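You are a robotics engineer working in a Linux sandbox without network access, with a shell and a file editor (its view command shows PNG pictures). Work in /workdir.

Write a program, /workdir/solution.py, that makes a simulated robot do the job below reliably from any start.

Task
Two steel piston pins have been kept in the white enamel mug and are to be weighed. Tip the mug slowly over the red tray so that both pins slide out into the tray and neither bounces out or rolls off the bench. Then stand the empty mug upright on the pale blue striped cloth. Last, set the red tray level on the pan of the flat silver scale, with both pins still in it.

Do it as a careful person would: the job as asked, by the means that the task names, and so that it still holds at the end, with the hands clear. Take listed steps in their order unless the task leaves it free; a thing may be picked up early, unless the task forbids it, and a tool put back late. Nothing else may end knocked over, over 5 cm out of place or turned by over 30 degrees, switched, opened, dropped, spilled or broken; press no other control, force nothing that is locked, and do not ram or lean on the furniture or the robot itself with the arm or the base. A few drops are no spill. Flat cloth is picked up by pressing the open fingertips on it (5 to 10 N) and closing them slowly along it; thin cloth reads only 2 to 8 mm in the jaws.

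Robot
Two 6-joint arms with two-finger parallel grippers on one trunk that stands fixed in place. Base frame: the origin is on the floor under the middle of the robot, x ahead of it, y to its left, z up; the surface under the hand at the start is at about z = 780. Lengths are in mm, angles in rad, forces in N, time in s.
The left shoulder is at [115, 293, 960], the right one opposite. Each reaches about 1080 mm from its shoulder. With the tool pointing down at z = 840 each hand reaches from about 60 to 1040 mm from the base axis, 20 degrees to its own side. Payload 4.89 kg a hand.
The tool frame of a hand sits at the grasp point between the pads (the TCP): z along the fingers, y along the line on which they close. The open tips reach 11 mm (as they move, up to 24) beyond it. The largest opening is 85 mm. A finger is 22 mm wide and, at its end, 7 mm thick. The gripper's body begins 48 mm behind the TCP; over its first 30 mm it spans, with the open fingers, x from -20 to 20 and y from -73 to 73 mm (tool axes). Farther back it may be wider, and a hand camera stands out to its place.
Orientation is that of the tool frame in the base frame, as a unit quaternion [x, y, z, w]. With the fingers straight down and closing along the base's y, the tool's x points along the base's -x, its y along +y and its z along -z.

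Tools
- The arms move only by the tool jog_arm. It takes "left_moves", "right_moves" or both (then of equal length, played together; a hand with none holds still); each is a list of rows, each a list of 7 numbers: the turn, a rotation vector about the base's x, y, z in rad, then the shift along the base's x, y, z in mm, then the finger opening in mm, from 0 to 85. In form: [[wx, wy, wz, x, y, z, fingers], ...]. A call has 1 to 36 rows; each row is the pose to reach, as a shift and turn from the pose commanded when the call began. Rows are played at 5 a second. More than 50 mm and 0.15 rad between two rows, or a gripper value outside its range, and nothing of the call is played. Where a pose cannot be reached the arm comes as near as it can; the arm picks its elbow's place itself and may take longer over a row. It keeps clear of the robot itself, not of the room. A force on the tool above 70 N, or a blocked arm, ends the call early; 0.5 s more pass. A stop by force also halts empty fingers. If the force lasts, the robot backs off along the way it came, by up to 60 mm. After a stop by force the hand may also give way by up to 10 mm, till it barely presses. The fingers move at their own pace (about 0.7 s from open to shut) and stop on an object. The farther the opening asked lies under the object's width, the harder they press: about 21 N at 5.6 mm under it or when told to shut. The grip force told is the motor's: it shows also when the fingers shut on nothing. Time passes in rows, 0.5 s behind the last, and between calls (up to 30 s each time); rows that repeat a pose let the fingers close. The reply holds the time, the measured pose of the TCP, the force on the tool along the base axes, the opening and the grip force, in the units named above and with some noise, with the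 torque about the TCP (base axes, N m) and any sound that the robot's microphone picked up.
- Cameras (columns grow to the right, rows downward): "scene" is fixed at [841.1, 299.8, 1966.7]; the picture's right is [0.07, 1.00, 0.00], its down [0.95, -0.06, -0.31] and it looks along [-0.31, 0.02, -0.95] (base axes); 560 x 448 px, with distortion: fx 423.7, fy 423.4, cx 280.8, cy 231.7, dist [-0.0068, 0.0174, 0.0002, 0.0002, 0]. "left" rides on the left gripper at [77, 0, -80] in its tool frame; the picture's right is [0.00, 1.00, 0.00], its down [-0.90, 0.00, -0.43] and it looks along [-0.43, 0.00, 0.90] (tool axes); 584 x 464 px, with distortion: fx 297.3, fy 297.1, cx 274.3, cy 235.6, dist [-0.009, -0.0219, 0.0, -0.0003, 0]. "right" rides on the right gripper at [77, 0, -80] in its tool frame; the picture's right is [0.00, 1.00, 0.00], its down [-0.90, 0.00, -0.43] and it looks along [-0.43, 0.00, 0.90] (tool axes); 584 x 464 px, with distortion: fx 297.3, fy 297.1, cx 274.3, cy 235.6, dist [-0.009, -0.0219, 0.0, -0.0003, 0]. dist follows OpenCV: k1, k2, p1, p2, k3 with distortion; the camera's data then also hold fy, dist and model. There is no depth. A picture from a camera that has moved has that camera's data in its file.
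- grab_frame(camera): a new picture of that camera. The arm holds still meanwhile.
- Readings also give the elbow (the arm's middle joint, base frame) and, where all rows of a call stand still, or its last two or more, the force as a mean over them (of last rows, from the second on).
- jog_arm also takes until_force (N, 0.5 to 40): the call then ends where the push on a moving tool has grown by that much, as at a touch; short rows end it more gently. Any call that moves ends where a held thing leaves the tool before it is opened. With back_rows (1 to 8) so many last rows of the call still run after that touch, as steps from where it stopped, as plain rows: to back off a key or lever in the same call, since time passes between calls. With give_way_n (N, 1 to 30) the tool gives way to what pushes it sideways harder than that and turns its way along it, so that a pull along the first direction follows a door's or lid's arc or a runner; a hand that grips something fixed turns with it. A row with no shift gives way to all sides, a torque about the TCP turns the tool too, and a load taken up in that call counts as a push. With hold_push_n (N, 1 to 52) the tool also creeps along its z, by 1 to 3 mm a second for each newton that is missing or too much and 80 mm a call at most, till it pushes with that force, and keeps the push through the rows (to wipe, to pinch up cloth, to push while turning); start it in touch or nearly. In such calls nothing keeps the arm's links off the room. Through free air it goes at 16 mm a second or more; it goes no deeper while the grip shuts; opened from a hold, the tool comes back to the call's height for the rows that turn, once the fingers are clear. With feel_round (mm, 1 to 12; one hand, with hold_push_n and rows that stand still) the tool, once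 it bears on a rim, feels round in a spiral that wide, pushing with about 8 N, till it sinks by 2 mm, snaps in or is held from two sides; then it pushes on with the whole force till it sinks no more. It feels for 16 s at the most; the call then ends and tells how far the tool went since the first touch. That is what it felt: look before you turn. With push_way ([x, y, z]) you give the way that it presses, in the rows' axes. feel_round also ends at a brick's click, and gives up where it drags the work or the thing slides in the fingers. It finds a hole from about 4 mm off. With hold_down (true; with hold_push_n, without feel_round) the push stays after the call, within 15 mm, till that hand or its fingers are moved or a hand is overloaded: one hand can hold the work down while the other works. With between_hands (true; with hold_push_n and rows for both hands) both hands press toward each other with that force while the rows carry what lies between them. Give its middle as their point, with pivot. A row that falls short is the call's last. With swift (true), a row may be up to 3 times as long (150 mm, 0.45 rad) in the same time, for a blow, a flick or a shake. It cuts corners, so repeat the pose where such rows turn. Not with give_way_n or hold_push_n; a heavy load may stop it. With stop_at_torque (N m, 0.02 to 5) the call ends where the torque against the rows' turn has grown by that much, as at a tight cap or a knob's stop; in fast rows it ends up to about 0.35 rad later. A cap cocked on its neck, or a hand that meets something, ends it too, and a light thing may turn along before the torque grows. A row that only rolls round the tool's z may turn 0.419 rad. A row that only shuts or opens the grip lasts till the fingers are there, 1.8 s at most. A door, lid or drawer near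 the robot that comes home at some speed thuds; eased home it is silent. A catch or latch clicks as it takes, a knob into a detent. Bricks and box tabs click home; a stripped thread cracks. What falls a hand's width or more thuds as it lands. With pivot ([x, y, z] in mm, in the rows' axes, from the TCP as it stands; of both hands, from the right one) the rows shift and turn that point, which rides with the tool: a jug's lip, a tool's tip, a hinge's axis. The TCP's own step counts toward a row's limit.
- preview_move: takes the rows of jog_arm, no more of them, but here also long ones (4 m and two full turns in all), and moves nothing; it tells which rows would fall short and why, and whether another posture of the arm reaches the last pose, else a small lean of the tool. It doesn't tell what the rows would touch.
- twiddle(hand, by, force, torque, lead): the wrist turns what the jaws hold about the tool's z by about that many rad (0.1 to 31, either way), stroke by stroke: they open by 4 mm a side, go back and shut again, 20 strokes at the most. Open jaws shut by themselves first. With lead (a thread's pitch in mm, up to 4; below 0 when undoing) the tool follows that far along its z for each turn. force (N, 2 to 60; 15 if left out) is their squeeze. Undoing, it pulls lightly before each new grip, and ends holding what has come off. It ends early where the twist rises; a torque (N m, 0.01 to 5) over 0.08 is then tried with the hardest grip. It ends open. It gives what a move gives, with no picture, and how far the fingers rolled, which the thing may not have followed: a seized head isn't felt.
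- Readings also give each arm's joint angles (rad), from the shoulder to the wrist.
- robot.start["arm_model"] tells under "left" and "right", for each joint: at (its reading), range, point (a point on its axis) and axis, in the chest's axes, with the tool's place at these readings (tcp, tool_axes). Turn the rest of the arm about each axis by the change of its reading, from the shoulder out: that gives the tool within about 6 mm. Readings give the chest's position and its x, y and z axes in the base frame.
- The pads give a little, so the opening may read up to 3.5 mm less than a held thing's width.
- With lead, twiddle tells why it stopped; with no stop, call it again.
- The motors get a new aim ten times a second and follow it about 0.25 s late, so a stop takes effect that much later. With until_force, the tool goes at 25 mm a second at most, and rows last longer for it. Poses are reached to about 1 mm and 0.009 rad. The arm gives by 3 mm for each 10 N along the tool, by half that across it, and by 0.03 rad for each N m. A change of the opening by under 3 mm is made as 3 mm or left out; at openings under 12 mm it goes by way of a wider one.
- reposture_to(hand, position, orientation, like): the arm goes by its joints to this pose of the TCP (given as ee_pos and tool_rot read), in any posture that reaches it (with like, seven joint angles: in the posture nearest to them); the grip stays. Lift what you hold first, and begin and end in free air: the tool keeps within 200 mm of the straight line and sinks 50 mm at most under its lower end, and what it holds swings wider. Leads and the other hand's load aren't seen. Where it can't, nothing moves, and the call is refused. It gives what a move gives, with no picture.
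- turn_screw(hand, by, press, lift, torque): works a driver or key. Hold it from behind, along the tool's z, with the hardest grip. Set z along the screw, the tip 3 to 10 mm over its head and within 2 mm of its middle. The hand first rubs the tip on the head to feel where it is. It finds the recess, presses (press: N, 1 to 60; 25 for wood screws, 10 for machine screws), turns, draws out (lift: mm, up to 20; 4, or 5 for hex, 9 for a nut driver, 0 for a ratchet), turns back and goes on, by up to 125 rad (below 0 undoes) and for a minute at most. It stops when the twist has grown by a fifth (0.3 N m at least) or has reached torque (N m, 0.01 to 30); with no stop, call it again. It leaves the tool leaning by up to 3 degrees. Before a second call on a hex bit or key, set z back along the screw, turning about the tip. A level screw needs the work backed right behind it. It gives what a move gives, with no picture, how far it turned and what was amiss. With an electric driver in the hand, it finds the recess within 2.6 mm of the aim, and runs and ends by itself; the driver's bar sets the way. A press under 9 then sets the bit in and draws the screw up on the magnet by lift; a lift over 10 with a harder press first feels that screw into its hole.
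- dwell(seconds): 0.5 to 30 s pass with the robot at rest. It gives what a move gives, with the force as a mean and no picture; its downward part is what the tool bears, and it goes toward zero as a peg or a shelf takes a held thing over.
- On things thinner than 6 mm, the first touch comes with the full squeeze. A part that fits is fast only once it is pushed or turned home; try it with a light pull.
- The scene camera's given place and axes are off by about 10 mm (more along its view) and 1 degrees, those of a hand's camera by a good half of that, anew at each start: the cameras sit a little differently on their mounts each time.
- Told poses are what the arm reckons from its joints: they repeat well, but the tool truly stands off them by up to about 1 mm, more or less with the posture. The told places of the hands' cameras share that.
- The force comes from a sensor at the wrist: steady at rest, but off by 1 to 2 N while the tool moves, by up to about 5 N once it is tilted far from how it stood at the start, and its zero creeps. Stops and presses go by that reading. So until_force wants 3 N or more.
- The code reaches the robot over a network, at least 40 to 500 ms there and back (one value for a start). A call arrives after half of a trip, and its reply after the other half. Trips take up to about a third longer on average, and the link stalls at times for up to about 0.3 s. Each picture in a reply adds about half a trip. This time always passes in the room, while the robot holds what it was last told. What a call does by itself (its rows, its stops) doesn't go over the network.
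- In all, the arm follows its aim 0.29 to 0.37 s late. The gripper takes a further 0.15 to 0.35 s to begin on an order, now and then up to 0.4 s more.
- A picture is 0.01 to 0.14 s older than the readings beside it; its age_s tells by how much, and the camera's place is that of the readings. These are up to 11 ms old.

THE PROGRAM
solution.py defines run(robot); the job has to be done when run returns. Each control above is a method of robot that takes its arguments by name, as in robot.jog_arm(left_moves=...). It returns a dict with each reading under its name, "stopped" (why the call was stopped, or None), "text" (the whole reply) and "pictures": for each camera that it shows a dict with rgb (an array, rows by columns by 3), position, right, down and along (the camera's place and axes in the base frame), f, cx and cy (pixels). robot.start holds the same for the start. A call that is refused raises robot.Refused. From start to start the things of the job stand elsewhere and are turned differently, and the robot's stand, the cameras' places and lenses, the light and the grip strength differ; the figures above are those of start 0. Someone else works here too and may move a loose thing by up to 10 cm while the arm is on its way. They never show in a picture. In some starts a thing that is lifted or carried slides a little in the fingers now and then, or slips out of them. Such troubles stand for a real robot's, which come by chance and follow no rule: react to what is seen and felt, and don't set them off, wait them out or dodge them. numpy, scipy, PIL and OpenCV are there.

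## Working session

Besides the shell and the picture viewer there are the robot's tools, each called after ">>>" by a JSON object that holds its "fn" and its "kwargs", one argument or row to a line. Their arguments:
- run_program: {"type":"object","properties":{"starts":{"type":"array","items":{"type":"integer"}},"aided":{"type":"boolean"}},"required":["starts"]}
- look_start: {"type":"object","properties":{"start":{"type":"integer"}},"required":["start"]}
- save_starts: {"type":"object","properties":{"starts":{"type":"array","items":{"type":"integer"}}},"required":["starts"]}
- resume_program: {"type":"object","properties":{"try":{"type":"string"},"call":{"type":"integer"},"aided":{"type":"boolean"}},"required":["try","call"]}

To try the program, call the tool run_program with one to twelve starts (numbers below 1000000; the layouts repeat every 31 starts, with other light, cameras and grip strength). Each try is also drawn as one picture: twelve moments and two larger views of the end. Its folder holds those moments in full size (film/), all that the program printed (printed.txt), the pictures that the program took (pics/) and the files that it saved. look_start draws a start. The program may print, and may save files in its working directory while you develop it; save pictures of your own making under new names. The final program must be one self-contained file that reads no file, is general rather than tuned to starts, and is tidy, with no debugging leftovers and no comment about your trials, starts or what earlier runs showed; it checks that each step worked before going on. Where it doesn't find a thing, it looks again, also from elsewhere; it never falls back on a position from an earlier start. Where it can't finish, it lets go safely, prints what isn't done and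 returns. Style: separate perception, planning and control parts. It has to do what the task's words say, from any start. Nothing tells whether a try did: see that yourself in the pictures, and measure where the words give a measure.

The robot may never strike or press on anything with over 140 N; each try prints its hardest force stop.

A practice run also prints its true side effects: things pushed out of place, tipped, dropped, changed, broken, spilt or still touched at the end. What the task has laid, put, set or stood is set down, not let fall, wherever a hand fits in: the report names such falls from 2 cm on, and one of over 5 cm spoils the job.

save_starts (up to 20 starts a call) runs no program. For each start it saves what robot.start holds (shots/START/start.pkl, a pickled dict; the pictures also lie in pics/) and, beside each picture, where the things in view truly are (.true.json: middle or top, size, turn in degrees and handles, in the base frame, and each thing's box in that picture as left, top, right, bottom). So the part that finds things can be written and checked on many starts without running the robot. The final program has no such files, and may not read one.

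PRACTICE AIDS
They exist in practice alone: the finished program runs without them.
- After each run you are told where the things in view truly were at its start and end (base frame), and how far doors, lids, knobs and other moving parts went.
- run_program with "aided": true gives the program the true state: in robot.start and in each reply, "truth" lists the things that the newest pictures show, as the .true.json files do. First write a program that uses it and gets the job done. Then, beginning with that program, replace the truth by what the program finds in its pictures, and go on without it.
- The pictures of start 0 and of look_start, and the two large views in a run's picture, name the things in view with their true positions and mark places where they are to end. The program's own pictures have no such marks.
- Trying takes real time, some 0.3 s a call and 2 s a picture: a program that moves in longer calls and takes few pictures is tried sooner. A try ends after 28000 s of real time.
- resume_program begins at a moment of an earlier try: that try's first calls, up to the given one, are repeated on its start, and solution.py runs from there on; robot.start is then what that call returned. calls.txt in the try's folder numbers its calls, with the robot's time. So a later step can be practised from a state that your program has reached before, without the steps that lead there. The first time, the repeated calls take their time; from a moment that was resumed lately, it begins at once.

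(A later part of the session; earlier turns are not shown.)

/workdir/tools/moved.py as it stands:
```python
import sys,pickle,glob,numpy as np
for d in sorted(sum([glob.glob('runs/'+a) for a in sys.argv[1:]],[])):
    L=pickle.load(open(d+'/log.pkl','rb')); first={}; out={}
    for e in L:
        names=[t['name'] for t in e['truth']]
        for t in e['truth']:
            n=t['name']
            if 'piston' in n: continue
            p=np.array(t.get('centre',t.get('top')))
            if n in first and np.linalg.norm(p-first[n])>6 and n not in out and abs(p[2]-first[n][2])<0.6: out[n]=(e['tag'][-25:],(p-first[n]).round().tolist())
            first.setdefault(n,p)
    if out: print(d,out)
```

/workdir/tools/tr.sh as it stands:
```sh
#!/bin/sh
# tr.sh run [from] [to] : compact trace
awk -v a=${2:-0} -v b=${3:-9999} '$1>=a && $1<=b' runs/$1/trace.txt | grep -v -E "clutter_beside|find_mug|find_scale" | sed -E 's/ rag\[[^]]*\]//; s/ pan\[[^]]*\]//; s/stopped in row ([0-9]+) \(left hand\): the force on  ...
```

>>> {"fn": "run_program", "kwargs": {
  "starts": [8,12,17,16,18,19,0,1,2,3],
  "aided": true
}}

```text
start 8: the program ran to its end; ended at 170 s after 79 calls; force stops 0; side effects: none; picture: runs/014_start8/film.png
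truly, at the start (base frame, mm): enamel mug middle [390.0, 375.0, 820.0], turned -90.0 degrees; red reject tray middle [384.0, 594.0, 802.0], turned 52.0 degrees; steel piston pin middle [374.0, 390.0, 817.0], turned -90.0 degrees; steel piston pin middle [406.0, 390.0, 817.0], turned -90.0 degrees; cotton rag middle [413.0, 148.0, 781.0], its own corners [[306.0, 245.0, 781.0], [314.0, 47.0, 781.0], [513.0, 55.0, 781.0], [505.0, 252.0, 781.0]], 100% lying open; bench scale pan top [868.0, 375.0, 798.0], turned -90.0 degrees; red stop knob middle [588.0, 509.0, 852.0], slid to 0.0 (shut 0.0, open 7.0); green start button middle [588.0, 575.0, 826.0], slid to -0.0 (shut 0.0, open 2.0); extractor switch middle [585.0, 442.0, 834.0], turned to 40.0 degrees (shut -40.0, open 40.0); grade dial middle [585.0, 378.0, 834.0], turned to -45.0 degrees (shut -45.0, open 45.0); white lot card middle [605.0, -10.0, 781.0], turned -87.0 degrees; computer mouse middle [735.0, 550.0, 802.0], turned -78.0 degrees; ink pad middle [650.0, 160.0, 788.0], turned -90.0 degrees; blue reset button middle [588.0, 319.0, 826.0], slid to -0.0 (shut 0.0, open 2.0); dark piston middle [707.0, 813.0, 822.0], turned 28.0 degrees
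truly, at the end (base frame, mm): enamel mug middle [412.0, 132.0, 821.0], turned -90.0 degrees; red reject tray middle [868.0, 376.0, 820.0], turned 90.0 degrees; steel piston pin middle [914.0, 413.0, 815.0], turned -176.0 degrees; steel piston pin middle [879.0, 406.0, 815.0], turned -176.0 degrees; cotton rag middle [413.0, 148.0, 781.0], its own corners [[306.0, 244.0, 781.0], [314.0, 47.0, 781.0], [513.0, 54.0, 781.0], [505.0, 251.0, 781.0]], 100% lying open; bench scale pan top [868.0, 375.0, 798.0], turned -90.0 degrees; bench scale middle [850.0, 375.0, 789.0], turned -90.0 degrees; bench scale tare button middle [764.0, 320.0, 799.0], slid to -0.0 (shut 0.0, open 2.0); computer mouse middle [735.0, 550.0, 802.0], turned -78.0 degrees; small cleaning brush middle [690.0, 350.0, 797.0], turned -90.0 degrees; orange bottle lid middle [1006.0, 674.0, 915.0], turned 90.0 degrees; blue mouse mat middle [775.0, 593.0, 781.0], turned -78.0 degrees; silver piston middle [833.0, 660.0, 821.0], turned -30.0 degrees; dark piston middle [906.0, 172.0, 822.0], turned 135.0 degrees; dark piston middle [803.0, 172.0, 822.0], turned -90.0 degrees; red stop knob middle [588.0, 509.0, 852.0], slid to 0.0 (shut 0.0, open 7.0)
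truly, parts that move: red stop knob slides from 0 (shut) to 7 (open) mm: 0 at the start, 0 to 0 on the way, 0 at the end; green start button slides from 0 (shut) to 2 (open) mm: -0 at the start, -0 to -0 on the way, -0 at the end; extractor switch turns from -40 (shut) to 40 (open) degrees: 40 at the start, 40 to 40 on the way, 40 at the end; grade dial turns from -45 (shut) to 45 (open) degrees: -45 at the start, -45 to -45 on the way, -45 at the end; blue reset button slides from 0 (shut) to 2 (open) mm: -0 at the start, -0 to -0 on the way, -0 at the end; bench scale tare button slides from 0 (shut) to 2 (open) mm: -0 at the start, -0 to -0 on the way, -0 at the end
170 Done.

start 12: the program ran to its end; ended at 209 s after 97 calls; force stops 0; side effects: none; picture: runs/014_start12/film.png
truly, at the start (base frame, mm): enamel mug middle [340.0, 275.0, 820.0], turned -90.0 degrees; red reject tray middle [356.0, 488.0, 802.0], turned -148.0 degrees; steel piston pin middle [324.0, 290.0, 817.0], turned -90.0 degrees; steel piston pin middle [356.0, 290.0, 817.0], turned -90.0 degrees; cotton rag middle [363.0, 48.0, 781.0], its own corners [[256.0, 145.0, 781.0], [264.0, -53.0, 781.0], [463.0, -45.0, 781.0], [455.0, 152.0, 781.0]], 100% lying open; bench scale pan top [818.0, 275.0, 798.0], turned -90.0 degrees; red stop knob middle [538.0, 409.0, 852.0], slid to 0.0 (shut 0.0, open 7.0); green start button middle [538.0, 475.0, 826.0], slid to -0.0 (shut 0.0, open 2.0); extractor switch middle [535.0, 343.0, 834.0], turned to 40.0 degrees (shut -40.0, open 40.0); blue reset button middle [538.0, 219.0, 826.0], slid to -0.0 (shut 0.0, open 2.0); ink pad middle [600.0, 60.0, 788.0], turned -90.0 degrees; grade dial middle [535.0, 278.0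, 834.0], turned to -45.0 degrees (shut -45.0, open 45.0); rubber stamp middle [630.0, 159.0, 819.0], turned -90.0 degrees; white lot card middle [555.0, -110.0, 781.0], turned -87.0 degrees; dark piston middle [753.0, 72.0, 822.0], turned -90.0 degrees; dark piston middle [753.0, -30.0, 822.0], turned -15.0 degrees
truly, at the end (base frame, mm): enamel mug middle [364.0, 32.0, 821.0], turned -90.0 degrees; red reject tray middle [818.0, 277.0, 820.0], turned -90.0 degrees; steel piston pin middle [866.0, 277.0, 815.0], turned 180.0 degrees; steel piston pin middle [836.0, 298.0, 815.0], turned 0.0 degrees; cotton rag middle [363.0, 48.0, 781.0], its own corners [[256.0, 144.0, 781.0], [264.0, -53.0, 781.0], [463.0, -46.0, 781.0], [455.0, 151.0, 781.0]], 100% lying open; bench scale pan top [818.0, 275.0, 798.0], turned -90.0 degrees; bench scale middle [800.0, 275.0, 789.0], turned -90.0 degrees; bench scale tare button middle [714.0, 220.0, 799.0], slid to -0.0 (shut 0.0, open 2.0); computer mouse middle [685.0, 450.0, 802.0], turned -78.0 degrees; small cleaning brush middle [640.0, 250.0, 797.0], turned -90.0 degrees; blue mouse mat middle [725.0, 494.0, 781.0], turned -77.0 degrees; orange bottle lid middle [956.0, 574.0, 915.0], turned 90.0 degrees; silver piston middle [783.0, 560.0, 821.0], turned -30.0 degrees; dark piston middle [856.0, 72.0, 822.0], turned 135.0 degrees; dark piston middle [753.0, 72.0, 822.0], turned -90.0 degrees; red stop knob middle [538.0, 409.0, 852.0], slid to 0.0 (shut 0.0, open 7.0)
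truly, parts that move: red stop knob slides from 0 (shut) to 7 (open) mm: 0 at the start, 0 to 0 on the way, 0 at the end; green start button slides from 0 (shut) to 2 (open) mm: -0 at the start, -0 to -0 on the way, -0 at the end; extractor switch turns from -40 (shut) to 40 (open) degrees: 40 at the start, 40 to 40 on the way, 40 at the end; blue reset button slides from 0 (shut) to 2 (open) mm: -0 at the start, -0 to -0 on the way, -0 at the end; grade dial turns from -45 (shut) to 45 (open) degrees: -45 at the start, -45 to -45 on the way, -45 at the end; gauge needle turns from 0 (shut) to 342 (open) degrees: -0 at the start, -0 to -0 on the way, -0 at the end; bench scale tare button slides from 0 (shut) to 2 (open) mm: -0 at the start, -0 to -0 on the way, -0 at the end
152 Setback: stopped in row 8 (left hand): the held thing left the tool; the commanded pose is now the measured one.
209 Done.

start 17: the program ran to its end; ended at 174 s after 79 calls; force stops 0; side effects: none; picture: runs/014_start17/film.png
truly, at the start (base frame, mm): enamel mug middle [340.0, 325.0, 820.0], turned -90.0 degrees; red reject tray middle [318.0, 537.0, 802.0], turned -132.0 degrees; steel piston pin middle [324.0, 340.0, 817.0], turned -90.0 degrees; steel piston pin middle [356.0, 340.0, 817.0], turned -90.0 degrees; cotton rag middle [363.0, 98.0, 781.0], its own corners [[256.0, 195.0, 781.0], [264.0, -3.0, 781.0], [463.0, 5.0, 781.0], [455.0, 202.0, 781.0]], 100% lying open; bench scale pan top [818.0, 325.0, 798.0], turned -90.0 degrees; red stop knob middle [538.0, 459.0, 852.0], slid to 0.0 (shut 0.0, open 7.0); green start button middle [538.0, 525.0, 826.0], slid to -0.0 (shut 0.0, open 2.0); extractor switch middle [535.0, 392.0, 834.0],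 turned to 40.0 degrees (shut -40.0, open 40.0); grade dial middle [535.0, 328.0, 834.0], turned to -45.0 degrees (shut -45.0, open 45.0); blue reset button middle [538.0, 269.0, 826.0], slid to -0.0 (shut 0.0, open 2.0); ink pad middle [600.0, 110.0, 788.0], turned -90.0 degrees; computer mouse middle [685.0, 500.0, 802.0], turned -78.0 degrees; white lot card middle [555.0, -60.0, 781.0], turned -87.0 degrees
truly, at the end (base frame, mm): enamel mug middle [364.0, 81.0, 821.0], turned -90.0 degrees; red reject tray middle [818.0, 324.0, 820.0], turned -90.0 degrees; steel piston pin middle [797.0, 357.0, 815.0], turned -2.0 degrees; steel piston pin middle [771.0, 361.0, 815.0], turned -2.0 degrees; cotton rag middle [363.0, 98.0, 781.0], its own corners [[256.0, 194.0, 781.0], [264.0, -3.0, 781.0], [463.0, 5.0, 781.0], [455.0, 202.0, 781.0]], 100% lying open; bench scale pan top [818.0, 325.0, 798.0], turned -90.0 degrees; bench scale middle [800.0, 325.0, 789.0], turned -90.0 degrees; bench scale tare button middle [714.0, 270.0, 799.0], slid to -0.0 (shut 0.0, open 2.0); computer mouse middle [685.0, 500.0, 802.0], turned -78.0 degrees; small cleaning brush middle [640.0, 300.0, 797.0], turned -90.0 degrees; orange bottle lid middle [956.0, 624.0, 915.0], turned 90.0 degrees; blue mouse mat middle [725.0, 543.0, 781.0], turned -78.0 degrees; silver piston middle [783.0, 610.0, 821.0], turned -30.0 degrees; dark piston middle [856.0, 122.0, 822.0], turned 135.0 degrees; dark piston middle [753.0, 122.0, 822.0], turned -90.0 degrees; rubber stamp middle [630.0, 209.0, 819.0], turned -90.0 degrees
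truly, parts that move: red stop knob slides from 0 (shut) to 7 (open) mm: 0 at the start, 0 to 0 on the way, 0 at the end; green start button slides from 0 (shut) to 2 (open) mm: -0 at the start, -0 to -0 on the way, -0 at the end; extractor switch turns from -40 (shut) to 40 (open) degrees: 40 at the start, 40 to 40 on the way, 40 at the end; grade dial turns from -45 (shut) to 45 (open) degrees: -45 at the start, -45 to -45 on the way, -45 at the end; blue reset button slides from 0 (shut) to 2 (open) mm: -0 at the start, -0 to -0 on the way, -0 at the end; bench scale tare button slides from 0 (shut) to 2 (open) mm: -0 at the start, -0 to -0 on the way, -0 at the end
173 Done.

start 16: the program ran to its end; ended at 199 s after 90 calls; force stops 0; side effects: none; picture: runs/014_start16/film.png
truly, at the start (base frame, mm): enamel mug middle [340.0, 375.0, 820.0], turned -90.0 degrees; red reject tray middle [399.0, 792.0, 802.0], turned -136.0 degrees; steel piston pin middle [324.0, 390.0, 817.0], turned -90.0 degrees; steel piston pin middle [356.0, 390.0, 817.0], turned -90.0 degrees; cotton rag middle [363.0, 148.0, 781.0], its own corners [[256.0, 245.0, 781.0], [264.0, 47.0, 781.0], [463.0, 55.0, 781.0], [455.0, 252.0, 781.0]], 100% lying open; bench scale pan top [818.0, 375.0, 798.0], turned -90.0 degrees; red stop knob middle [538.0, 509.0, 852.0], slid to 0.0 (shut 0.0, open 7.0); extractor switch middle [535.0, 442.0, 834.0], turned to 40.0 degrees (shut -40.0, open 40.0); green start button middle [538.0, 575.0, 826.0], slid to -0.0 (shut 0.0, open 2.0); grade dial middle [535.0, 378.0, 834.0], turned to -45.0 degrees (shut -45.0, open 45.0); blue reset button middle [538.0, 319.0, 826.0], slid to -0.0 (shut 0.0, open 2.0)
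truly, at the end (base frame, mm): enamel mug middle [365.0, 133.0, 821.0], turned -91.0 degrees; red reject tray middle [816.0, 377.0, 820.0], turned -89.0 degrees; steel piston pin middle [839.0, 344.0, 815.0], turned 1.0 degrees; steel piston pin middle [865.0, 357.0, 815.0], turned -179.0 degrees; cotton rag middle [363.0, 148.0, 781.0], its own corners [[256.0, 245.0, 781.0], [264.0, 47.0, 781.0], [463.0, 55.0, 781.0], [455.0, 252.0, 781.0]], 100% lying open; bench scale pan top [818.0, 375.0, 798.0], turned -90.0 degrees; bench scale middle [800.0, 375.0, 789.0], turned -90.0 degrees; bench scale tare button middle [714.0, 320.0, 799.0], slid to -0.0 (shut 0.0, open 2.0); computer mouse middle [685.0, 550.0, 802.0], turned -78.0 degrees; small cleaning brush middle [640.0, 350.0, 797.0], turned -90.0 degrees; blue mouse mat middle [725.0, 593.0, 781.0], turned -78.0 degrees; orange bottle lid middle [956.0, 674.0, 915.0], turned 90.0 degrees; silver piston middle [783.0, 660.0, 821.0], turned -30.0 degrees; dark piston middle [856.0, 172.0, 822.0], turned 135.0 degrees; dark piston middle [753.0, 172.0, 822.0], turned -90.0 degrees; red stop knob middle [538.0, 509.0, 852.0], slid to 0.0 (shut 0.0, open 7.0)
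truly, parts that move: red stop knob slides from 0 (shut) to 7 (open) mm: 0 at the start, 0 to 0 on the way, 0 at the end; extractor switch turns from -40 (shut) to 40 (open) degrees: 40 at the start, 40 to 40 on the way, 40 at the end; green start button slides from 0 (shut) to 2 (open) mm: -0 at the start, -0 to -0 on the way, -0 at the end; grade dial turns from -45 (shut) to 45 (open) degrees: -45 at the start, -45 to -45 on the way, -45 at the end; blue reset button slides from 0 (shut) to 2 (open) mm: -0 at the start, -0 to -0 on the way, -0 at the end; bench scale tare button slides from 0 (shut) to 2 (open) mm: -0 at the start, -0 to -0 on the way, -0 at the end
199 Done.

start 18: the program ran to its end; ended at 273 s after 131 calls; force stops 0; side effects: none; picture: runs/014_start18/film.png
truly, at the start (base frame, mm): enamel mug middle [340.0, 325.0, 820.0], turned -90.0 degrees; red reject tray middle [358.0, 782.0, 802.0], turned -127.0 degrees; steel piston pin middle [324.0, 340.0, 817.0], turned -90.0 degrees; steel piston pin middle [356.0, 340.0, 817.0], turned -90.0 degrees; cotton rag middle [363.0, 98.0, 781.0], its own corners [[256.0, 195.0, 781.0], [264.0, -3.0, 781.0], [463.0, 5.0, 781.0], [455.0, 202.0, 781.0]], 100% lying open; bench scale pan top [818.0, 325.0, 798.0], turned -90.0 degrees; red stop knob middle [538.0, 459.0, 852.0], slid to 0.0 (shut 0.0, open 7.0); ink pad middle [600.0, 110.0, 788.0], turned -90.0 degrees; white lot card middle [555.0, -60.0, 781.0], turned -87.0 degrees; extractor switch middle [535.0, 393.0, 834.0], turned to 40.0 degrees (shut -40.0, open 40.0); blue reset button middle [538.0, 269.0, 826.0], slid to -0.0 (shut 0.0, open 2.0); green start button middle [538.0, 525.0, 826.0], slid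 to -0.0 (shut 0.0, open 2.0); rubber stamp middle [630.0, 209.0, 819.0], turned -90.0 degrees; grade dial middle [535.0, 328.0, 834.0], turned to -45.0 degrees (shut -45.0, open 45.0); dark piston middle [753.0, 20.0, 822.0], turned -15.0 degrees; dark piston middle [753.0, 122.0, 822.0], turned -90.0 degrees
truly, at the end (base frame, mm): enamel mug middle [364.0, 81.0, 821.0], turned -90.0 degrees; red reject tray middle [817.0, 327.0, 820.0], turned -90.0 degrees; steel piston pin middle [837.0, 303.0, 815.0], turned -174.0 degrees; steel piston pin middle [860.0, 327.0, 815.0], turned -173.0 degrees; cotton rag middle [363.0, 97.0, 781.0], its own corners [[256.0, 194.0, 781.0], [264.0, -3.0, 781.0], [463.0, 4.0, 781.0], [455.0, 201.0, 781.0]], 100% lying open; bench scale pan top [818.0, 325.0, 798.0], turned -90.0 degrees; bench scale middle [800.0, 325.0, 789.0], turned -90.0 degrees; bench scale tare button middle [714.0, 270.0, 799.0], slid to -0.0 (shut 0.0, open 2.0); computer mouse middle [685.0, 500.0, 802.0], turned -78.0 degrees; small cleaning brush middle [640.0, 300.0, 797.0], turned -90.0 degrees; blue mouse mat middle [725.0, 544.0, 781.0], turned -77.0 degrees; orange bottle lid middle [956.0, 624.0, 915.0], turned 90.0 degrees; silver piston middle [783.0, 610.0, 821.0], turned -30.0 degrees; dark piston middle [856.0, 122.0, 822.0], turned 135.0 degrees; dark piston middle [753.0, 122.0, 822.0], turned -90.0 degrees; rubber stamp middle [630.0, 209.0, 819.0], turned -90.0 degrees
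truly, parts that move: red stop knob slides from 0 (shut) to 7 (open) mm: 0 at the start, 0 to 0 on the way, 0 at the end; extractor switch turns from -40 (shut) to 40 (open) degrees: 40 at the start, 40 to 40 on the way, 40 at the end; blue reset button slides from 0 (shut) to 2 (open) mm: -0 at the start, -0 to -0 on the way, -0 at the end; green start button slides from 0 (shut) to 2 (open) mm: -0 at the start, -0 to -0 on the way, -0 at the end; grade dial turns from -45 (shut) to 45 (open) degrees: -45 at the start, -45 to -45 on the way, -45 at the end; bench scale tare button slides from 0 (shut) to 2 (open) mm: -0 at the start, -0 to -0 on the way, -0 at the end; gauge needle turns from 0 (shut) to 342 (open) degrees: -0 at the start, -0 to -0 on the way, -0 at the end
48 Setback: the fingers met something on their way round the mug.
122 Setback: stopped in row 29 (left hand): the held thing left the tool; the commanded pose is now the measured one.
154 Setback: stopped in row 5 (left hand): the held thing left the tool; the commanded pose is now the measured one.
155 While letting go: the mug has left the fingers.
272 Done.

start 19: the program ran to its end; ended at 183 s after 80 calls; force stops 0; side effects: none; picture: runs/014_start19/film.png
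truly, at the start (base frame, mm): enamel mug middle [390.0, 375.0, 820.0], turned -90.0 degrees; red reject tray middle [352.0, 819.0, 802.0], turned 4.0 degrees; steel piston pin middle [374.0, 390.0, 817.0], turned -90.0 degrees; steel piston pin middle [406.0, 390.0, 817.0], turned -90.0 degrees; cotton rag middle [413.0, 148.0, 781.0], its own corners [[306.0, 245.0, 781.0], [314.0, 47.0, 781.0], [513.0, 55.0, 781.0], [505.0, 252.0, 781.0]], 100% lying open; bench scale pan top [868.0, 375.0, 798.0], turned -90.0 degrees; red stop knob middle [588.0, 509.0, 852.0], slid to 0.0 (shut 0.0, open 7.0); green start button middle [588.0, 575.0, 826.0], slid to -0.0 (shut 0.0, open 2.0); extractor switch middle [585.0, 442.0, 834.0], turned to 40.0 degrees (shut -40.0, open 40.0); grade dial middle [585.0, 378.0, 834.0], turned to -45.0 degrees (shut -45.0, open 45.0); computer mouse middle [735.0, 550.0, 802.0], turned -78.0 degrees
truly, at the end (base frame, mm): enamel mug middle [416.0, 133.0, 821.0], turned -90.0 degrees; red reject tray middle [868.0, 374.0, 820.0], turned 90.0 degrees; steel piston pin middle [890.0, 334.0, 815.0], turned 0.0 degrees; steel piston pin middle [916.0, 348.0, 815.0], turned -180.0 degrees; cotton rag middle [413.0, 148.0, 781.0], its own corners [[306.0, 245.0, 781.0], [314.0, 47.0, 781.0], [513.0, 55.0, 781.0], [505.0, 252.0, 781.0]], 100% lying open; bench scale pan top [868.0, 375.0, 798.0], turned -90.0 degrees; bench scale middle [850.0, 375.0, 789.0], turned -90.0 degrees; bench scale tare button middle [764.0, 320.0, 799.0], slid to -0.0 (shut 0.0, open 2.0); computer mouse middle [735.0, 550.0, 802.0], turned -78.0 degrees; small cleaning brush middle [690.0, 350.0, 797.0], turned -90.0 degrees; blue mouse mat middle [775.0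, 593.0, 781.0], turned -78.0 degrees; orange bottle lid middle [1006.0, 674.0, 915.0], turned 90.0 degrees; silver piston middle [833.0, 660.0, 821.0], turned -30.0 degrees; dark piston middle [906.0, 172.0, 822.0], turned 135.0 degrees; dark piston middle [803.0, 172.0, 822.0], turned -90.0 degrees; rubber stamp middle [680.0, 259.0, 819.0], turned -90.0 degrees
truly, parts that move: red stop knob slides from 0 (shut) to 7 (open) mm: 0 at the start, 0 to 0 on the way, 0 at the end; green start button slides from 0 (shut) to 2 (open) mm: -0 at the start, -0 to -0 on the way, -0 at the end; extractor switch turns from -40 (shut) to 40 (open) degrees: 40 at the start, 40 to 40 on the way, 40 at the end; grade dial turns from -45 (shut) to 45 (open) degrees: -45 at the start, -45 to -45 on the way, -45 at the end; blue reset button slides from 0 (shut) to 2 (open) mm: -0 at the start, -0 to -0 on the way, -0 at the end; bench scale tare button slides from 0 (shut) to 2 (open) mm: -0 at the start, -0 to -0 on the way, -0 at the end
183 Done.

start 0: the program ran to its end; ended at 178 s after 79 calls; force stops 0; side effects: none; picture: runs/014_start0/film.png
truly, at the start (base frame, mm): enamel mug middle [390.0, 325.0, 820.0], turned -90.0 degrees; red reject tray middle [432.0, 769.0, 802.0], turned -3.0 degrees; steel piston pin middle [374.0, 340.0, 817.0], turned -90.0 degrees; steel piston pin middle [406.0, 340.0, 817.0], turned -90.0 degrees; cotton rag middle [413.0, 98.0, 781.0], its own corners [[306.0, 195.0, 781.0], [314.0, -3.0, 781.0], [513.0, 5.0, 781.0], [505.0, 202.0, 781.0]], 100% lying open; bench scale pan top [868.0, 325.0, 798.0], turned -90.0 degrees; red stop knob middle [588.0, 459.0, 852.0], slid to 0.0 (shut 0.0, open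 7.0); white lot card middle [605.0, -60.0, 781.0], turned -87.0 degrees; extractor switch middle [585.0, 392.0, 834.0], turned to 40.0 degrees (shut -40.0, open 40.0); ink pad middle [650.0, 110.0, 788.0], turned -90.0 degrees; grade dial middle [585.0, 328.0, 834.0], turned to -45.0 degrees (shut -45.0, open 45.0); green start button middle [588.0, 525.0, 826.0], slid to -0.0 (shut 0.0, open 2.0); blue reset button middle [588.0, 269.0, 826.0], slid to -0.0 (shut 0.0, open 2.0); rubber stamp middle [680.0, 209.0, 819.0], turned -90.0 degrees; dark piston middle [803.0, 20.0, 822.0], turned -15.0 degrees; dark piston middle [803.0, -82.0, 822.0], turned 60.0 degrees
truly, at the end (base frame, mm): enamel mug middle [417.0, 83.0, 821.0], turned -90.0 degrees; red reject tray middle [868.0, 327.0, 820.0], turned -90.0 degrees; steel piston pin middle [889.0, 298.0, 815.0], turned -178.0 degrees; steel piston pin middle [915.0, 307.0, 815.0], turned -178.0 degrees; cotton rag middle [413.0, 98.0, 781.0], its own corners [[306.0, 195.0, 781.0], [314.0, -3.0, 781.0], [513.0, 5.0, 781.0], [505.0, 202.0, 781.0]], 100% lying open; bench scale pan top [868.0, 325.0, 798.0], turned -90.0 degrees; bench scale middle [850.0, 325.0, 789.0], turned -90.0 degrees; bench scale tare button middle [764.0, 270.0, 799.0], slid to -0.0 (shut 0.0, open 2.0); computer mouse middle [735.0, 500.0, 802.0], turned -78.0 degrees; small cleaning brush middle [690.0, 300.0, 797.0], turned -90.0 degrees; blue mouse mat middle [775.0, 543.0, 781.0], turned -78.0 degrees; orange bottle lid middle [1006.0, 624.0, 915.0], turned 90.0 degrees; silver piston middle [833.0, 610.0, 821.0], turned -30.0 degrees; dark piston middle [906.0, 122.0, 822.0], turned 135.0 degrees; dark piston middle [803.0, 122.0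, 822.0], turned -90.0 degrees; red stop knob middle [588.0, 459.0, 852.0], slid to 0.0 (shut 0.0, open 7.0)
truly, parts that move: red stop knob slides from 0 (shut) to 7 (open) mm: 0 at the start, 0 to 0 on the way, 0 at the end; extractor switch turns from -40 (shut) to 40 (open) degrees: 40 at the start, 40 to 40 on the way, 40 at the end; grade dial turns from -45 (shut) to 45 (open) degrees: -45 at the start, -45 to -45 on the way, -45 at the end; green start button slides from 0 (shut) to 2 (open) mm: -0 at the start, -0 to -0 on the way, -0 at the end; blue reset button slides from 0 (shut) to 2 (open) mm: -0 at the start, -0 to -0 on the way, -0 at the end; bench scale tare button slides from 0 (shut) to 2 (open) mm: -0 at the start, -0 to -0 on the way, -0 at the end
178 Done.

start 1: the program ran to its end; ended at 206 s after 89 calls; force stops 0; side effects: none; picture: runs/014_start1/film.png
truly, at the start (base frame, mm): enamel mug middle [390.0, 375.0, 820.0], turned -90.0 degrees; red reject tray middle [460.0, 682.0, 802.0], turned -98.0 degrees; steel piston pin middle [374.0, 390.0, 817.0], turned -90.0 degrees; steel piston pin middle [406.0, 390.0, 817.0], turned -90.0 degrees; cotton rag middle [413.0, 148.0, 781.0], its own corners [[306.0, 245.0, 781.0], [314.0, 47.0, 781.0], [513.0, 55.0, 781.0], [505.0, 252.0, 781.0]], 100% lying open; bench scale pan top [868.0, 375.0, 798.0], turned -90.0 degrees; red stop knob middle [588.0, 509.0, 852.0], slid to 0.0 (shut 0.0, open 7.0); extractor switch middle [585.0, 442.0, 834.0], turned to 40.0 degrees (shut -40.0, open 40.0); green start button middle [588.0, 575.0, 826.0], slid to -0.0 (shut 0.0, open 2.0); grade dial middle [585.0, 378.0, 834.0], turned to -45.0 degrees (shut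 -45.0, open 45.0); blue reset button middle [588.0, 319.0, 826.0], slid to -0.0 (shut 0.0, open 2.0)
truly, at the end (base frame, mm): enamel mug middle [414.0, 132.0, 821.0], turned -96.0 degrees; red reject tray middle [869.0, 375.0, 820.0], turned -91.0 degrees; steel piston pin middle [870.0, 373.0, 815.0], turned 178.0 degrees; steel piston pin middle [902.0, 347.0, 815.0], turned -31.0 degrees; cotton rag middle [413.0, 148.0, 781.0], its own corners [[306.0, 245.0, 781.0], [314.0, 48.0, 781.0], [513.0, 55.0, 781.0], [505.0, 252.0, 781.0]], 100% lying open; bench scale pan top [868.0, 375.0, 798.0], turned -90.0 degrees; bench scale middle [850.0, 375.0, 789.0], turned -90.0 degrees; bench scale tare button middle [764.0, 320.0, 799.0], slid to -0.0 (shut 0.0, open 2.0); computer mouse middle [735.0, 550.0, 802.0], turned -78.0 degrees; small cleaning brush middle [690.0, 350.0, 797.0], turned -90.0 degrees; orange bottle lid middle [1006.0, 674.0, 915.0], turned 90.0 degrees; blue mouse mat middle [775.0, 593.0, 781.0], turned -78.0 degrees; silver piston middle [833.0, 660.0, 821.0], turned -30.0 degrees; dark piston middle [906.0, 172.0, 822.0], turned 135.0 degrees; dark piston middle [803.0, 172.0, 822.0], turned -90.0 degrees; rubber stamp middle [680.0, 259.0, 819.0], turned -90.0 degrees
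truly, parts that move: red stop knob slides from 0 (shut) to 7 (open) mm: 0 at the start, 0 to 0 on the way, 0 at the end; extractor switch turns from -40 (shut) to 40 (open) degrees: 40 at the start, 40 to 40 on the way, 40 at the end; green start button slides from 0 (shut) to 2 (open) mm: -0 at the start, -0 to -0 on the way, -0 at the end; grade dial turns from -45 (shut) to 45 (open) degrees: -45 at the start, -45 to -45 on the way, -45 at the end; blue reset button slides from 0 (shut) to 2 (open) mm: -0 at the start, -0 to -0 on the way, -0 at the end; bench scale tare button slides from 0 (shut) to 2 (open) mm: -0 at the start, -0 to -0 on the way, -0 at the end
205 Done.

start 2: the program ran to its end; ended at 339 s after 149 calls; force stops 1, the hardest at 84 N; side effects: none; picture: runs/014_start2/film.png
truly, at the start (base frame, mm): enamel mug middle [340.0, 325.0, 820.0], turned -90.0 degrees; red reject tray middle [379.0, 697.0, 802.0], turned 71.0 degrees; steel piston pin middle [324.0, 340.0, 817.0], turned -90.0 degrees; steel piston pin middle [356.0, 340.0, 817.0], turned -90.0 degrees; cotton rag middle [363.0, 98.0, 781.0], its own corners [[256.0, 195.0, 781.0], [264.0, -3.0, 781.0], [463.0, 5.0, 781.0], [455.0, 202.0, 781.0]], 100% lying open; bench scale pan top [818.0, 325.0, 798.0], turned -90.0 degrees; red stop knob middle [538.0, 459.0, 852.0], slid to 0.0 (shut 0.0, open 7.0); green start button middle [538.0, 525.0, 826.0], slid to -0.0 (shut 0.0, open 2.0); extractor switch middle [535.0, 392.0, 834.0], turned to 40.0 degrees (shut -40.0, open 40.0); white lot card middle [555.0, -60.0, 781.0], turned -87.0 degrees; ink pad middle [600.0, 110.0, 788.0], turned -90.0 degrees; grade dial middle [535.0, 328.0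, 834.0], turned to -45.0 degrees (shut -45.0, open 45.0); blue reset button middle [538.0, 269.0, 826.0], slid to -0.0 (shut 0.0, open 2.0); rubber stamp middle [630.0, 209.0, 819.0], turned -90.0 degrees; dark piston middle [753.0, 20.0, 822.0], turned -15.0 degrees
truly, at the end (base frame, mm): enamel mug middle [364.0, 81.0, 821.0], turned -90.0 degrees; red reject tray middle [819.0, 325.0, 820.0], turned 90.0 degrees; steel piston pin middle [841.0, 343.0, 815.0], turned -2.0 degrees; steel piston pin middle [867.0, 320.0, 815.0], turned 180.0 degrees; cotton rag middle [363.0, 98.0, 781.0], its own corners [[256.0, 195.0, 781.0], [264.0, -3.0, 781.0], [463.0, 5.0, 781.0], [455.0, 202.0, 781.0]], 100% lying open; bench scale pan top [818.0, 325.0, 798.0], turned -90.0 degrees; bench scale middle [800.0, 325.0, 789.0], turned -90.0 degrees; bench scale tare button middle [714.0, 270.0, 799.0], slid to -0.0 (shut 0.0, open 2.0); computer mouse middle [685.0, 500.0, 802.0], turned -78.0 degrees; small cleaning brush middle [640.0, 300.0, 797.0], turned -90.0 degrees; blue mouse mat middle [725.0, 543.0, 781.0], turned -78.0 degrees; orange bottle lid middle [956.0, 624.0, 915.0], turned 90.0 degrees; silver piston middle [783.0, 610.0, 821.0], turned -30.0 degrees; dark piston middle [856.0, 122.0, 822.0], turned 135.0 degrees; dark piston middle [753.0, 122.0, 822.0], turned -90.0 degrees; rubber stamp middle [630.0, 209.0, 819.0], turned -90.0 degrees
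truly, parts that move: red stop knob slides from 0 (shut) to 7 (open) mm: 0 at the start, 0 to 0 on the way, 0 at the end; green start button slides from 0 (shut) to 2 (open) mm: -0 at the start, -0 to -0 on the way, -0 at the end; extractor switch turns from -40 (shut) to 40 (open) degrees: 40 at the start, 40 to 40 on the way, 40 at the end; grade dial turns from -45 (shut) to 45 (open) degrees: -45 at the start, -45 to -45 on the way, -45 at the end; blue reset button slides from 0 (shut) to 2 (open) mm: -0 at the start, -0 to -0 on the way, -0 at the end; bench scale tare button slides from 0 (shut) to 2 (open) mm: -0 at the start, -0 to -0 on the way, -0 at the end; gauge needle turns from 0 (shut) to 342 (open) degrees: -0 at the start, -0 to -0 on the way, -0 at the end
190 Setback: stopped in row 12 (left hand): the force on the tool passed its limit at 84 N (the readings are from after the stop); the commanded pose is n
252 Setback: stopped in row 5 (left hand): the held thing left the tool; the commanded pose is now the measured one.
338 Done.

start 3: the program ran to its end; ended at 199 s after 80 calls; force stops 0; side effects: none; picture: runs/014_start3/film.png
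truly, at the start (base frame, mm): enamel mug middle [340.0, 325.0, 820.0], turned -90.0 degrees; red reject tray middle [302.0, 811.0, 802.0], turned -172.0 degrees; steel piston pin middle [324.0, 340.0, 817.0], turned -90.0 degrees; steel piston pin middle [356.0, 340.0, 817.0], turned -90.0 degrees; cotton rag middle [363.0, 98.0, 781.0], its own corners [[256.0, 195.0, 781.0], [264.0, -3.0, 781.0], [463.0, 5.0, 781.0], [455.0, 202.0, 781.0]], 100% lying open; bench scale pan top [818.0, 325.0, 798.0], turned -90.0 degrees; red stop knob middle [538.0, 459.0, 852.0], slid to 0.0 (shut 0.0, open 7.0); green start button middle [538.0, 525.0, 826.0], slid to -0.0 (shut 0.0, open 2.0); extractor switch middle [535.0, 392.0, 834.0], turned to 40.0 degrees (shut -40.0, open 40.0); dark piston middle [657.0, 763.0, 822.0], turned 28.0 degrees; grade dial middle [535.0, 328.0, 834.0], turned to -45.0 degrees (shut -45.0, open 45.0); computer mouse middle [685.0, 500.0, 802.0], turned -78.0 degrees
truly, at the end (base frame, mm): enamel mug middle [360.0, 81.0, 821.0], turned -90.0 degrees; red reject tray middle [817.0, 326.0, 820.0], turned -90.0 degrees; steel piston pin middle [769.0, 287.0, 815.0], turned 0.0 degrees; steel piston pin middle [799.0, 292.0, 815.0], turned 8.0 degrees; cotton rag middle [363.0, 98.0, 781.0], its own corners [[256.0, 194.0, 781.0], [264.0, -3.0, 781.0], [463.0, 5.0, 781.0], [455.0, 202.0, 781.0]], 100% lying open; bench scale pan top [818.0, 325.0, 798.0], turned -90.0 degrees; bench scale middle [800.0, 325.0, 789.0], turned -90.0 degrees; bench scale tare button middle [714.0, 270.0, 799.0], slid to -0.0 (shut 0.0, open 2.0); computer mouse middle [685.0, 500.0, 802.0], turned -78.0 degrees; small cleaning brush middle [640.0, 300.0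, 797.0], turned -90.0 degrees; blue mouse mat middle [725.0, 543.0, 781.0], turned -78.0 degrees; orange bottle lid middle [956.0, 624.0, 915.0], turned 90.0 degrees; silver piston middle [783.0, 610.0, 821.0], turned -30.0 degrees; dark piston middle [856.0, 122.0, 822.0], turned 135.0 degrees; dark piston middle [753.0, 122.0, 822.0], turned -90.0 degrees; rubber stamp middle [630.0, 209.0, 819.0], turned -90.0 degrees
truly, parts that move: red stop knob slides from 0 (shut) to 7 (open) mm: 0 at the start, 0 to 0 on the way, 0 at the end; green start button slides from 0 (shut) to 2 (open) mm: -0 at the start, -0 to -0 on the way, -0 at the end; extractor switch turns from -40 (shut) to 40 (open) degrees: 40 at the start, 40 to 40 on the way, 40 at the end; grade dial turns from -45 (shut) to 45 (open) degrees: -45 at the start, -45 to -45 on the way, -45 at the end; blue reset button slides from 0 (shut) to 2 (open) mm: -0 at the start, -0 to -0 on the way, -0 at the end; bench scale tare button slides from 0 (shut) to 2 (open) mm: -0 at the start, -0 to -0 on the way, -0 at the end; gauge needle turns from 0 (shut) to 342 (open) degrees: -0 at the start, -0 to -0 on the way, -0 at the end
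198 Done.
```

```bash
cd /workdir && python3 tools/brief.py '014*' | cut -c1-260; python3 tools/moved.py '014*'; tools/tr.sh 014_start2 135 275 | cut -c1-260
```

```text
014_start0 46:G(-5,51,p68,h0) Pour(h357 sp0)
    rry_to_pan z-14 t4 [29, 21]/4/t90 [19, 46]/2/t90  dF [] pins seen [2, 2] rolls 0 TG(a-21 s1 sw180 p0)
014_start1 50:G(-5,50,p68,h0) Pour(h261 sp0)
    rry_to_pan z-14 t4 [2, 0]/-1/t90 [27, 32]/-45/t88  dF [] pins seen [2, 2, 2] rolls 1 TG(a-10 s1 sw180 p0)
014_start2 49:G(-5,51,p69,h0) 94:G(-8,51,p65,h0) Pour(h251 sp0)
    rry_to_pan z-18 t4 [18, -21]/-2/t90 [-5, -47]/0/t90  dF [] pins seen [2, 2, 2, 2, 2, 2, 2] rolls 3 TG(a6 s1 sw180 p0)
    !190.1 PRINT Setback: stopped in row 12 (left hand): the force on the tool passed its limit at 84 N (the readings are fro
    !251.8 PRINT Setback: stopped in row 5 (left hand): the held thing left the tool; the commanded pose is now the measured 
014_start3 51:G(-4,50,p68,h0) Pour(h188 sp0)
    rry_to_pan z-13 t3 [38, -48]/0/t89 [34, -17]/11/t89  dF [] pins seen [2, 2] rolls 0 TG(a-25 s-1 sw180 p0)
014_start8 41:G(-4,53,p55,h0) 89:G(-7,52,p55,h0) 102:G(-4,53,p55,h0) Pour(h411 sp-15)
    rry_to_pan z-12 t4 [38, -45]/4/t90 [32, -20]/4/t90  dF [] pins seen [2, 2] rolls 0 TG(a26 s1 sw180 p0)
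014_start12 43:G(-4,52,p56,h0) 63:G(-6,56,p55,h0) Pour(h391 sp-15)
    rry_to_pan z-34 t7 [1, 47]/-9/t91 [-21, 21]/1/t91  dF [] pins seen [2, 2, 2] rolls 0 TG(a8 s1 sw180 p0)
    !151.7 PRINT Setback: stopped in row 8 (left hand): the held thing left the tool; the commanded pose is now the measured 
014_start16 47:G(-4,51,p68,h0) Pour(h224 sp0)
    rry_to_pan z-13 t4 [33, 21]/-1/t90 [21, 47]/0/t90  dF [] pins seen [2, 2, 2] rolls 1 TG(a-19 s1 sw180 p0)
014_start17 43:G(-6,53,p56,h0) 64:G(-9,62,p60,h0) 80:G(-9,62,p57,h0) 103:G(-10,64,p63,h0) Pour(h408 sp-15)
    rry_to_pan z-20 t4 [-33, -21]/-2/t90 [-38, -46]/-2/t90  dF [] pins seen [2, 2] rolls 0 TG(a24 s-1 sw180 p0)
014_start18 72:G(-4,50,p68,h0) 115:G(-5,50,p65,h0) 148:G(-5,51,p68,h0) 155:None 180:G(-4,50,p68,h0) 195:G(-5,56,p65,h0) Pour(h233 sp0)
    rry_to_pan z-18 t4 [24, 19]/3/t90 [0, 43]/7/t90  dF [] pins seen [2, 2] rolls 0 TG(a-12 s1 sw180 p0)
    !47.6 PRINT Setback: the fingers met something on their way round the mug.
    !121.9 #52 SOUND stand_on_cloth heard: thud
    !121.9 PRINT Setback: stopped in row 29 (left hand): the held thing left the tool; the commanded pose is now the measured
    !129.7    find_cloth -> None
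    !153.6 PRINT Setback: stopped in row 5 (left hand): the held thing left the tool; the commanded pose is now the measured 
    !155.0 PRINT While letting go: the mug has left the fingers.
    !161.9    find_cloth -> None
014_start19 47:G(-4,51,p68,h0) Pour(h184 sp0)
    rry_to_pan z-13 t4 [-41, -21]/1/t90 [-27, -47]/0/t90  dF [] pins seen [2, 2] rolls 0 TG(a-26 s1 sw180 p0)
runs/014_start18 {'enamel mug': ('tands_on_cloth/locate_mug', [40.0, 34.0, 0.0])}
runs/014_start2 {'red reject tray': ('set_on_scale/locate_scale', [26.0, -81.0, 0.0])}

 137.7 #56 pic20 set_on_scale/locate_scale [801,382,1004,270,11,0] w85.2 mug[364,81,821,-90,0] tray[379,697,802,72,0] pin[335,683,797,3,90] pin[410,679,797,168,90] | sight_scale=(800,325,y-0)
 143.5 #58 pic21 locate_tray/inspect [398,755,997,251,12,0] w85.2 mug[364,81,821,-90,0] tray[379,697,802,72,0] pin[335,683,797,3,90] pin[410,679,797,168,90] | tray_guess=(379,698,y70) | sight_tray=(378,698,y71) | find_pins=[(-25,36,y24) (-7,-34,y6)] | plan_tra
 149.1 #61 pic22 roll_pins_aside/close_on [315,706,872,251,0,0] w17.2 mug[364,81,821,-90,0] tray[379,697,802,72,0] pin[335,683,797,3,90] pin[410,679,797,168,90] | sight_tray=(378,698,y71)
 158.4 #65 dwell roll_pins_aside/load F[1.0,0.5,-2.3] T[-0.03,0.09,0.02] w4.0
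 167.2 #70 pic23 locate_tray/inspect [397,755,996,251,12,0] w16.8 mug[364,81,821,-90,0] tray[378,696,802,71,0] pin[384,686,797,-10,90] pin[418,676,797,169,90] | tray_guess=(378,698,y70) | sight_tray=(378,697,y71) | find_pins=[(-8,-10,y6) (-4,-40,y6)] | plan_tr
 171.8 #73 pic24 take/close_on [316,713,872,251,0,0] w16.8 mug[364,81,821,-90,0] tray[378,696,802,71,0] pin[384,686,797,-10,90] pin[418,676,797,169,90] | sight_tray=(378,696,y71)
 181.9 #77 dwell take/load F[0.2,0.3,-1.3] T[-0.36,0.05,0.02] w4.0
 190.1 #80 STOP set_on_scale/carry_to_pan stopped in row 12 (left hand): the force on the tool passed its limit at 84 N (the readings are from after the w0.0 z969.6
 190.1 PRINT Setback: stopped in row 12 (left hand): the force on the tool passed its limit at 84 N (the readings are from after the stop); the commanded pose is now the measured one.
 197.3 #84 pic25 set_on_scale/locate_scale [800,385,1003,270,11,0] w85.2 mug[364,81,821,-90,0] tray[405,616,802,75,0] pin[358,622,797,-15,90] pin[399,617,797,-15,90] | sight_scale=(800,326,y-0)
 203.5 #86 pic26 locate_tray/inspect [397,753,998,251,12,0] w85.2 mug[364,81,821,-90,0] tray[405,616,802,75,0] pin[358,622,797,-15,90] pin[399,617,797,-15,90] | tray_guess=(406,617,y75) | sight_tray=(404,616,y75)
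 206.3 #88 pic27 locate_tray/inspect [419,673,995,255,11,0] w85.2 mug[364,81,821,-90,0] tray[405,616,802,75,0] pin[358,622,797,-15,90] pin[399,617,797,-15,90] | tray_guess=(404,616,y75) | sight_tray=(404,616,y75) | find_pins=[(0,6,y0) (-4,47,y0)] | plan_tray_g
 211.7 #91 pic28 roll_pins_aside/close_on [344,632,872,255,0,0] w16.4 mug[364,81,821,-90,0] tray[405,616,802,75,0] pin[358,622,797,-15,90] pin[399,617,797,-15,90] | sight_tray=None | tray_guess=(404,616,y75)
 221.4 #95 dwell roll_pins_aside/load F[-0.1,-0.2,-1.4] T[-0.19,0.05,-0.04] w4.0
 230.1 #100 pic29 locate_tray/inspect [421,674,997,255,11,0] w16.8 mug[364,81,821,-90,0] tray[404,615,802,75,0] pin[418,605,797,-15,90] pin[450,602,797,165,90] | tray_guess=(404,616,y75) | sight_tray=(404,616,y74) | find_pins=[(-6,-16,y0) (2,-44,y174)] | plan_
 234.7 #103 pic30 take/close_on [342,631,872,255,0,0] w16.8 mug[364,81,821,-90,0] tray[404,615,802,75,0] pin[418,605,797,-15,90] pin[450,602,797,165,90] | sight_tray=None | tray_guess=(404,616,y75)
 245.1 #107 dwell take/load F[-0.1,0.2,-2.0] T[-0.19,0.01,0.0] w4.0
 251.8 #110 STOP set_on_scale/carry_to_pan stopped in row 5 (left hand): the held thing left the tool; the commanded pose is now the measured one w0.0 z939.1
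 251.8 PRINT Setback: stopped in row 5 (left hand): the held thing left the tool; the commanded pose is now the measured one.
 258.6 #114 pic31 set_on_scale/locate_scale [800,385,1004,270,11,0] w85.2 mug[364,81,821,-90,0] tray[403,599,802,76,0] pin[362,629,797,-15,90] pin[398,599,797,-17,90] | sight_scale=(800,325,y-0)
 264.4 #116 pic32 locate_tray/inspect [420,673,996,254,12,0] w85.2 mug[364,81,821,-90,0] tray[403,599,802,76,0] pin[362,629,797,-15,90] pin[398,599,797,-17,90] | tray_guess=(404,600,y75) | sight_tray=(403,600,y76) | find_pins=[(20,47,y0) (-1,6,y0)] | plan_tray
 269.9 #119 pic33 roll_pins_aside/close_on [344,622,872,256,0,0] w17.2 mug[364,81,821,-90,0] tray[403,599,802,76,0] pin[362,629,797,-15,90] pin[398,599,797,-17,90] | sight_tray=None | tray_guess=(403,596,y75)
```

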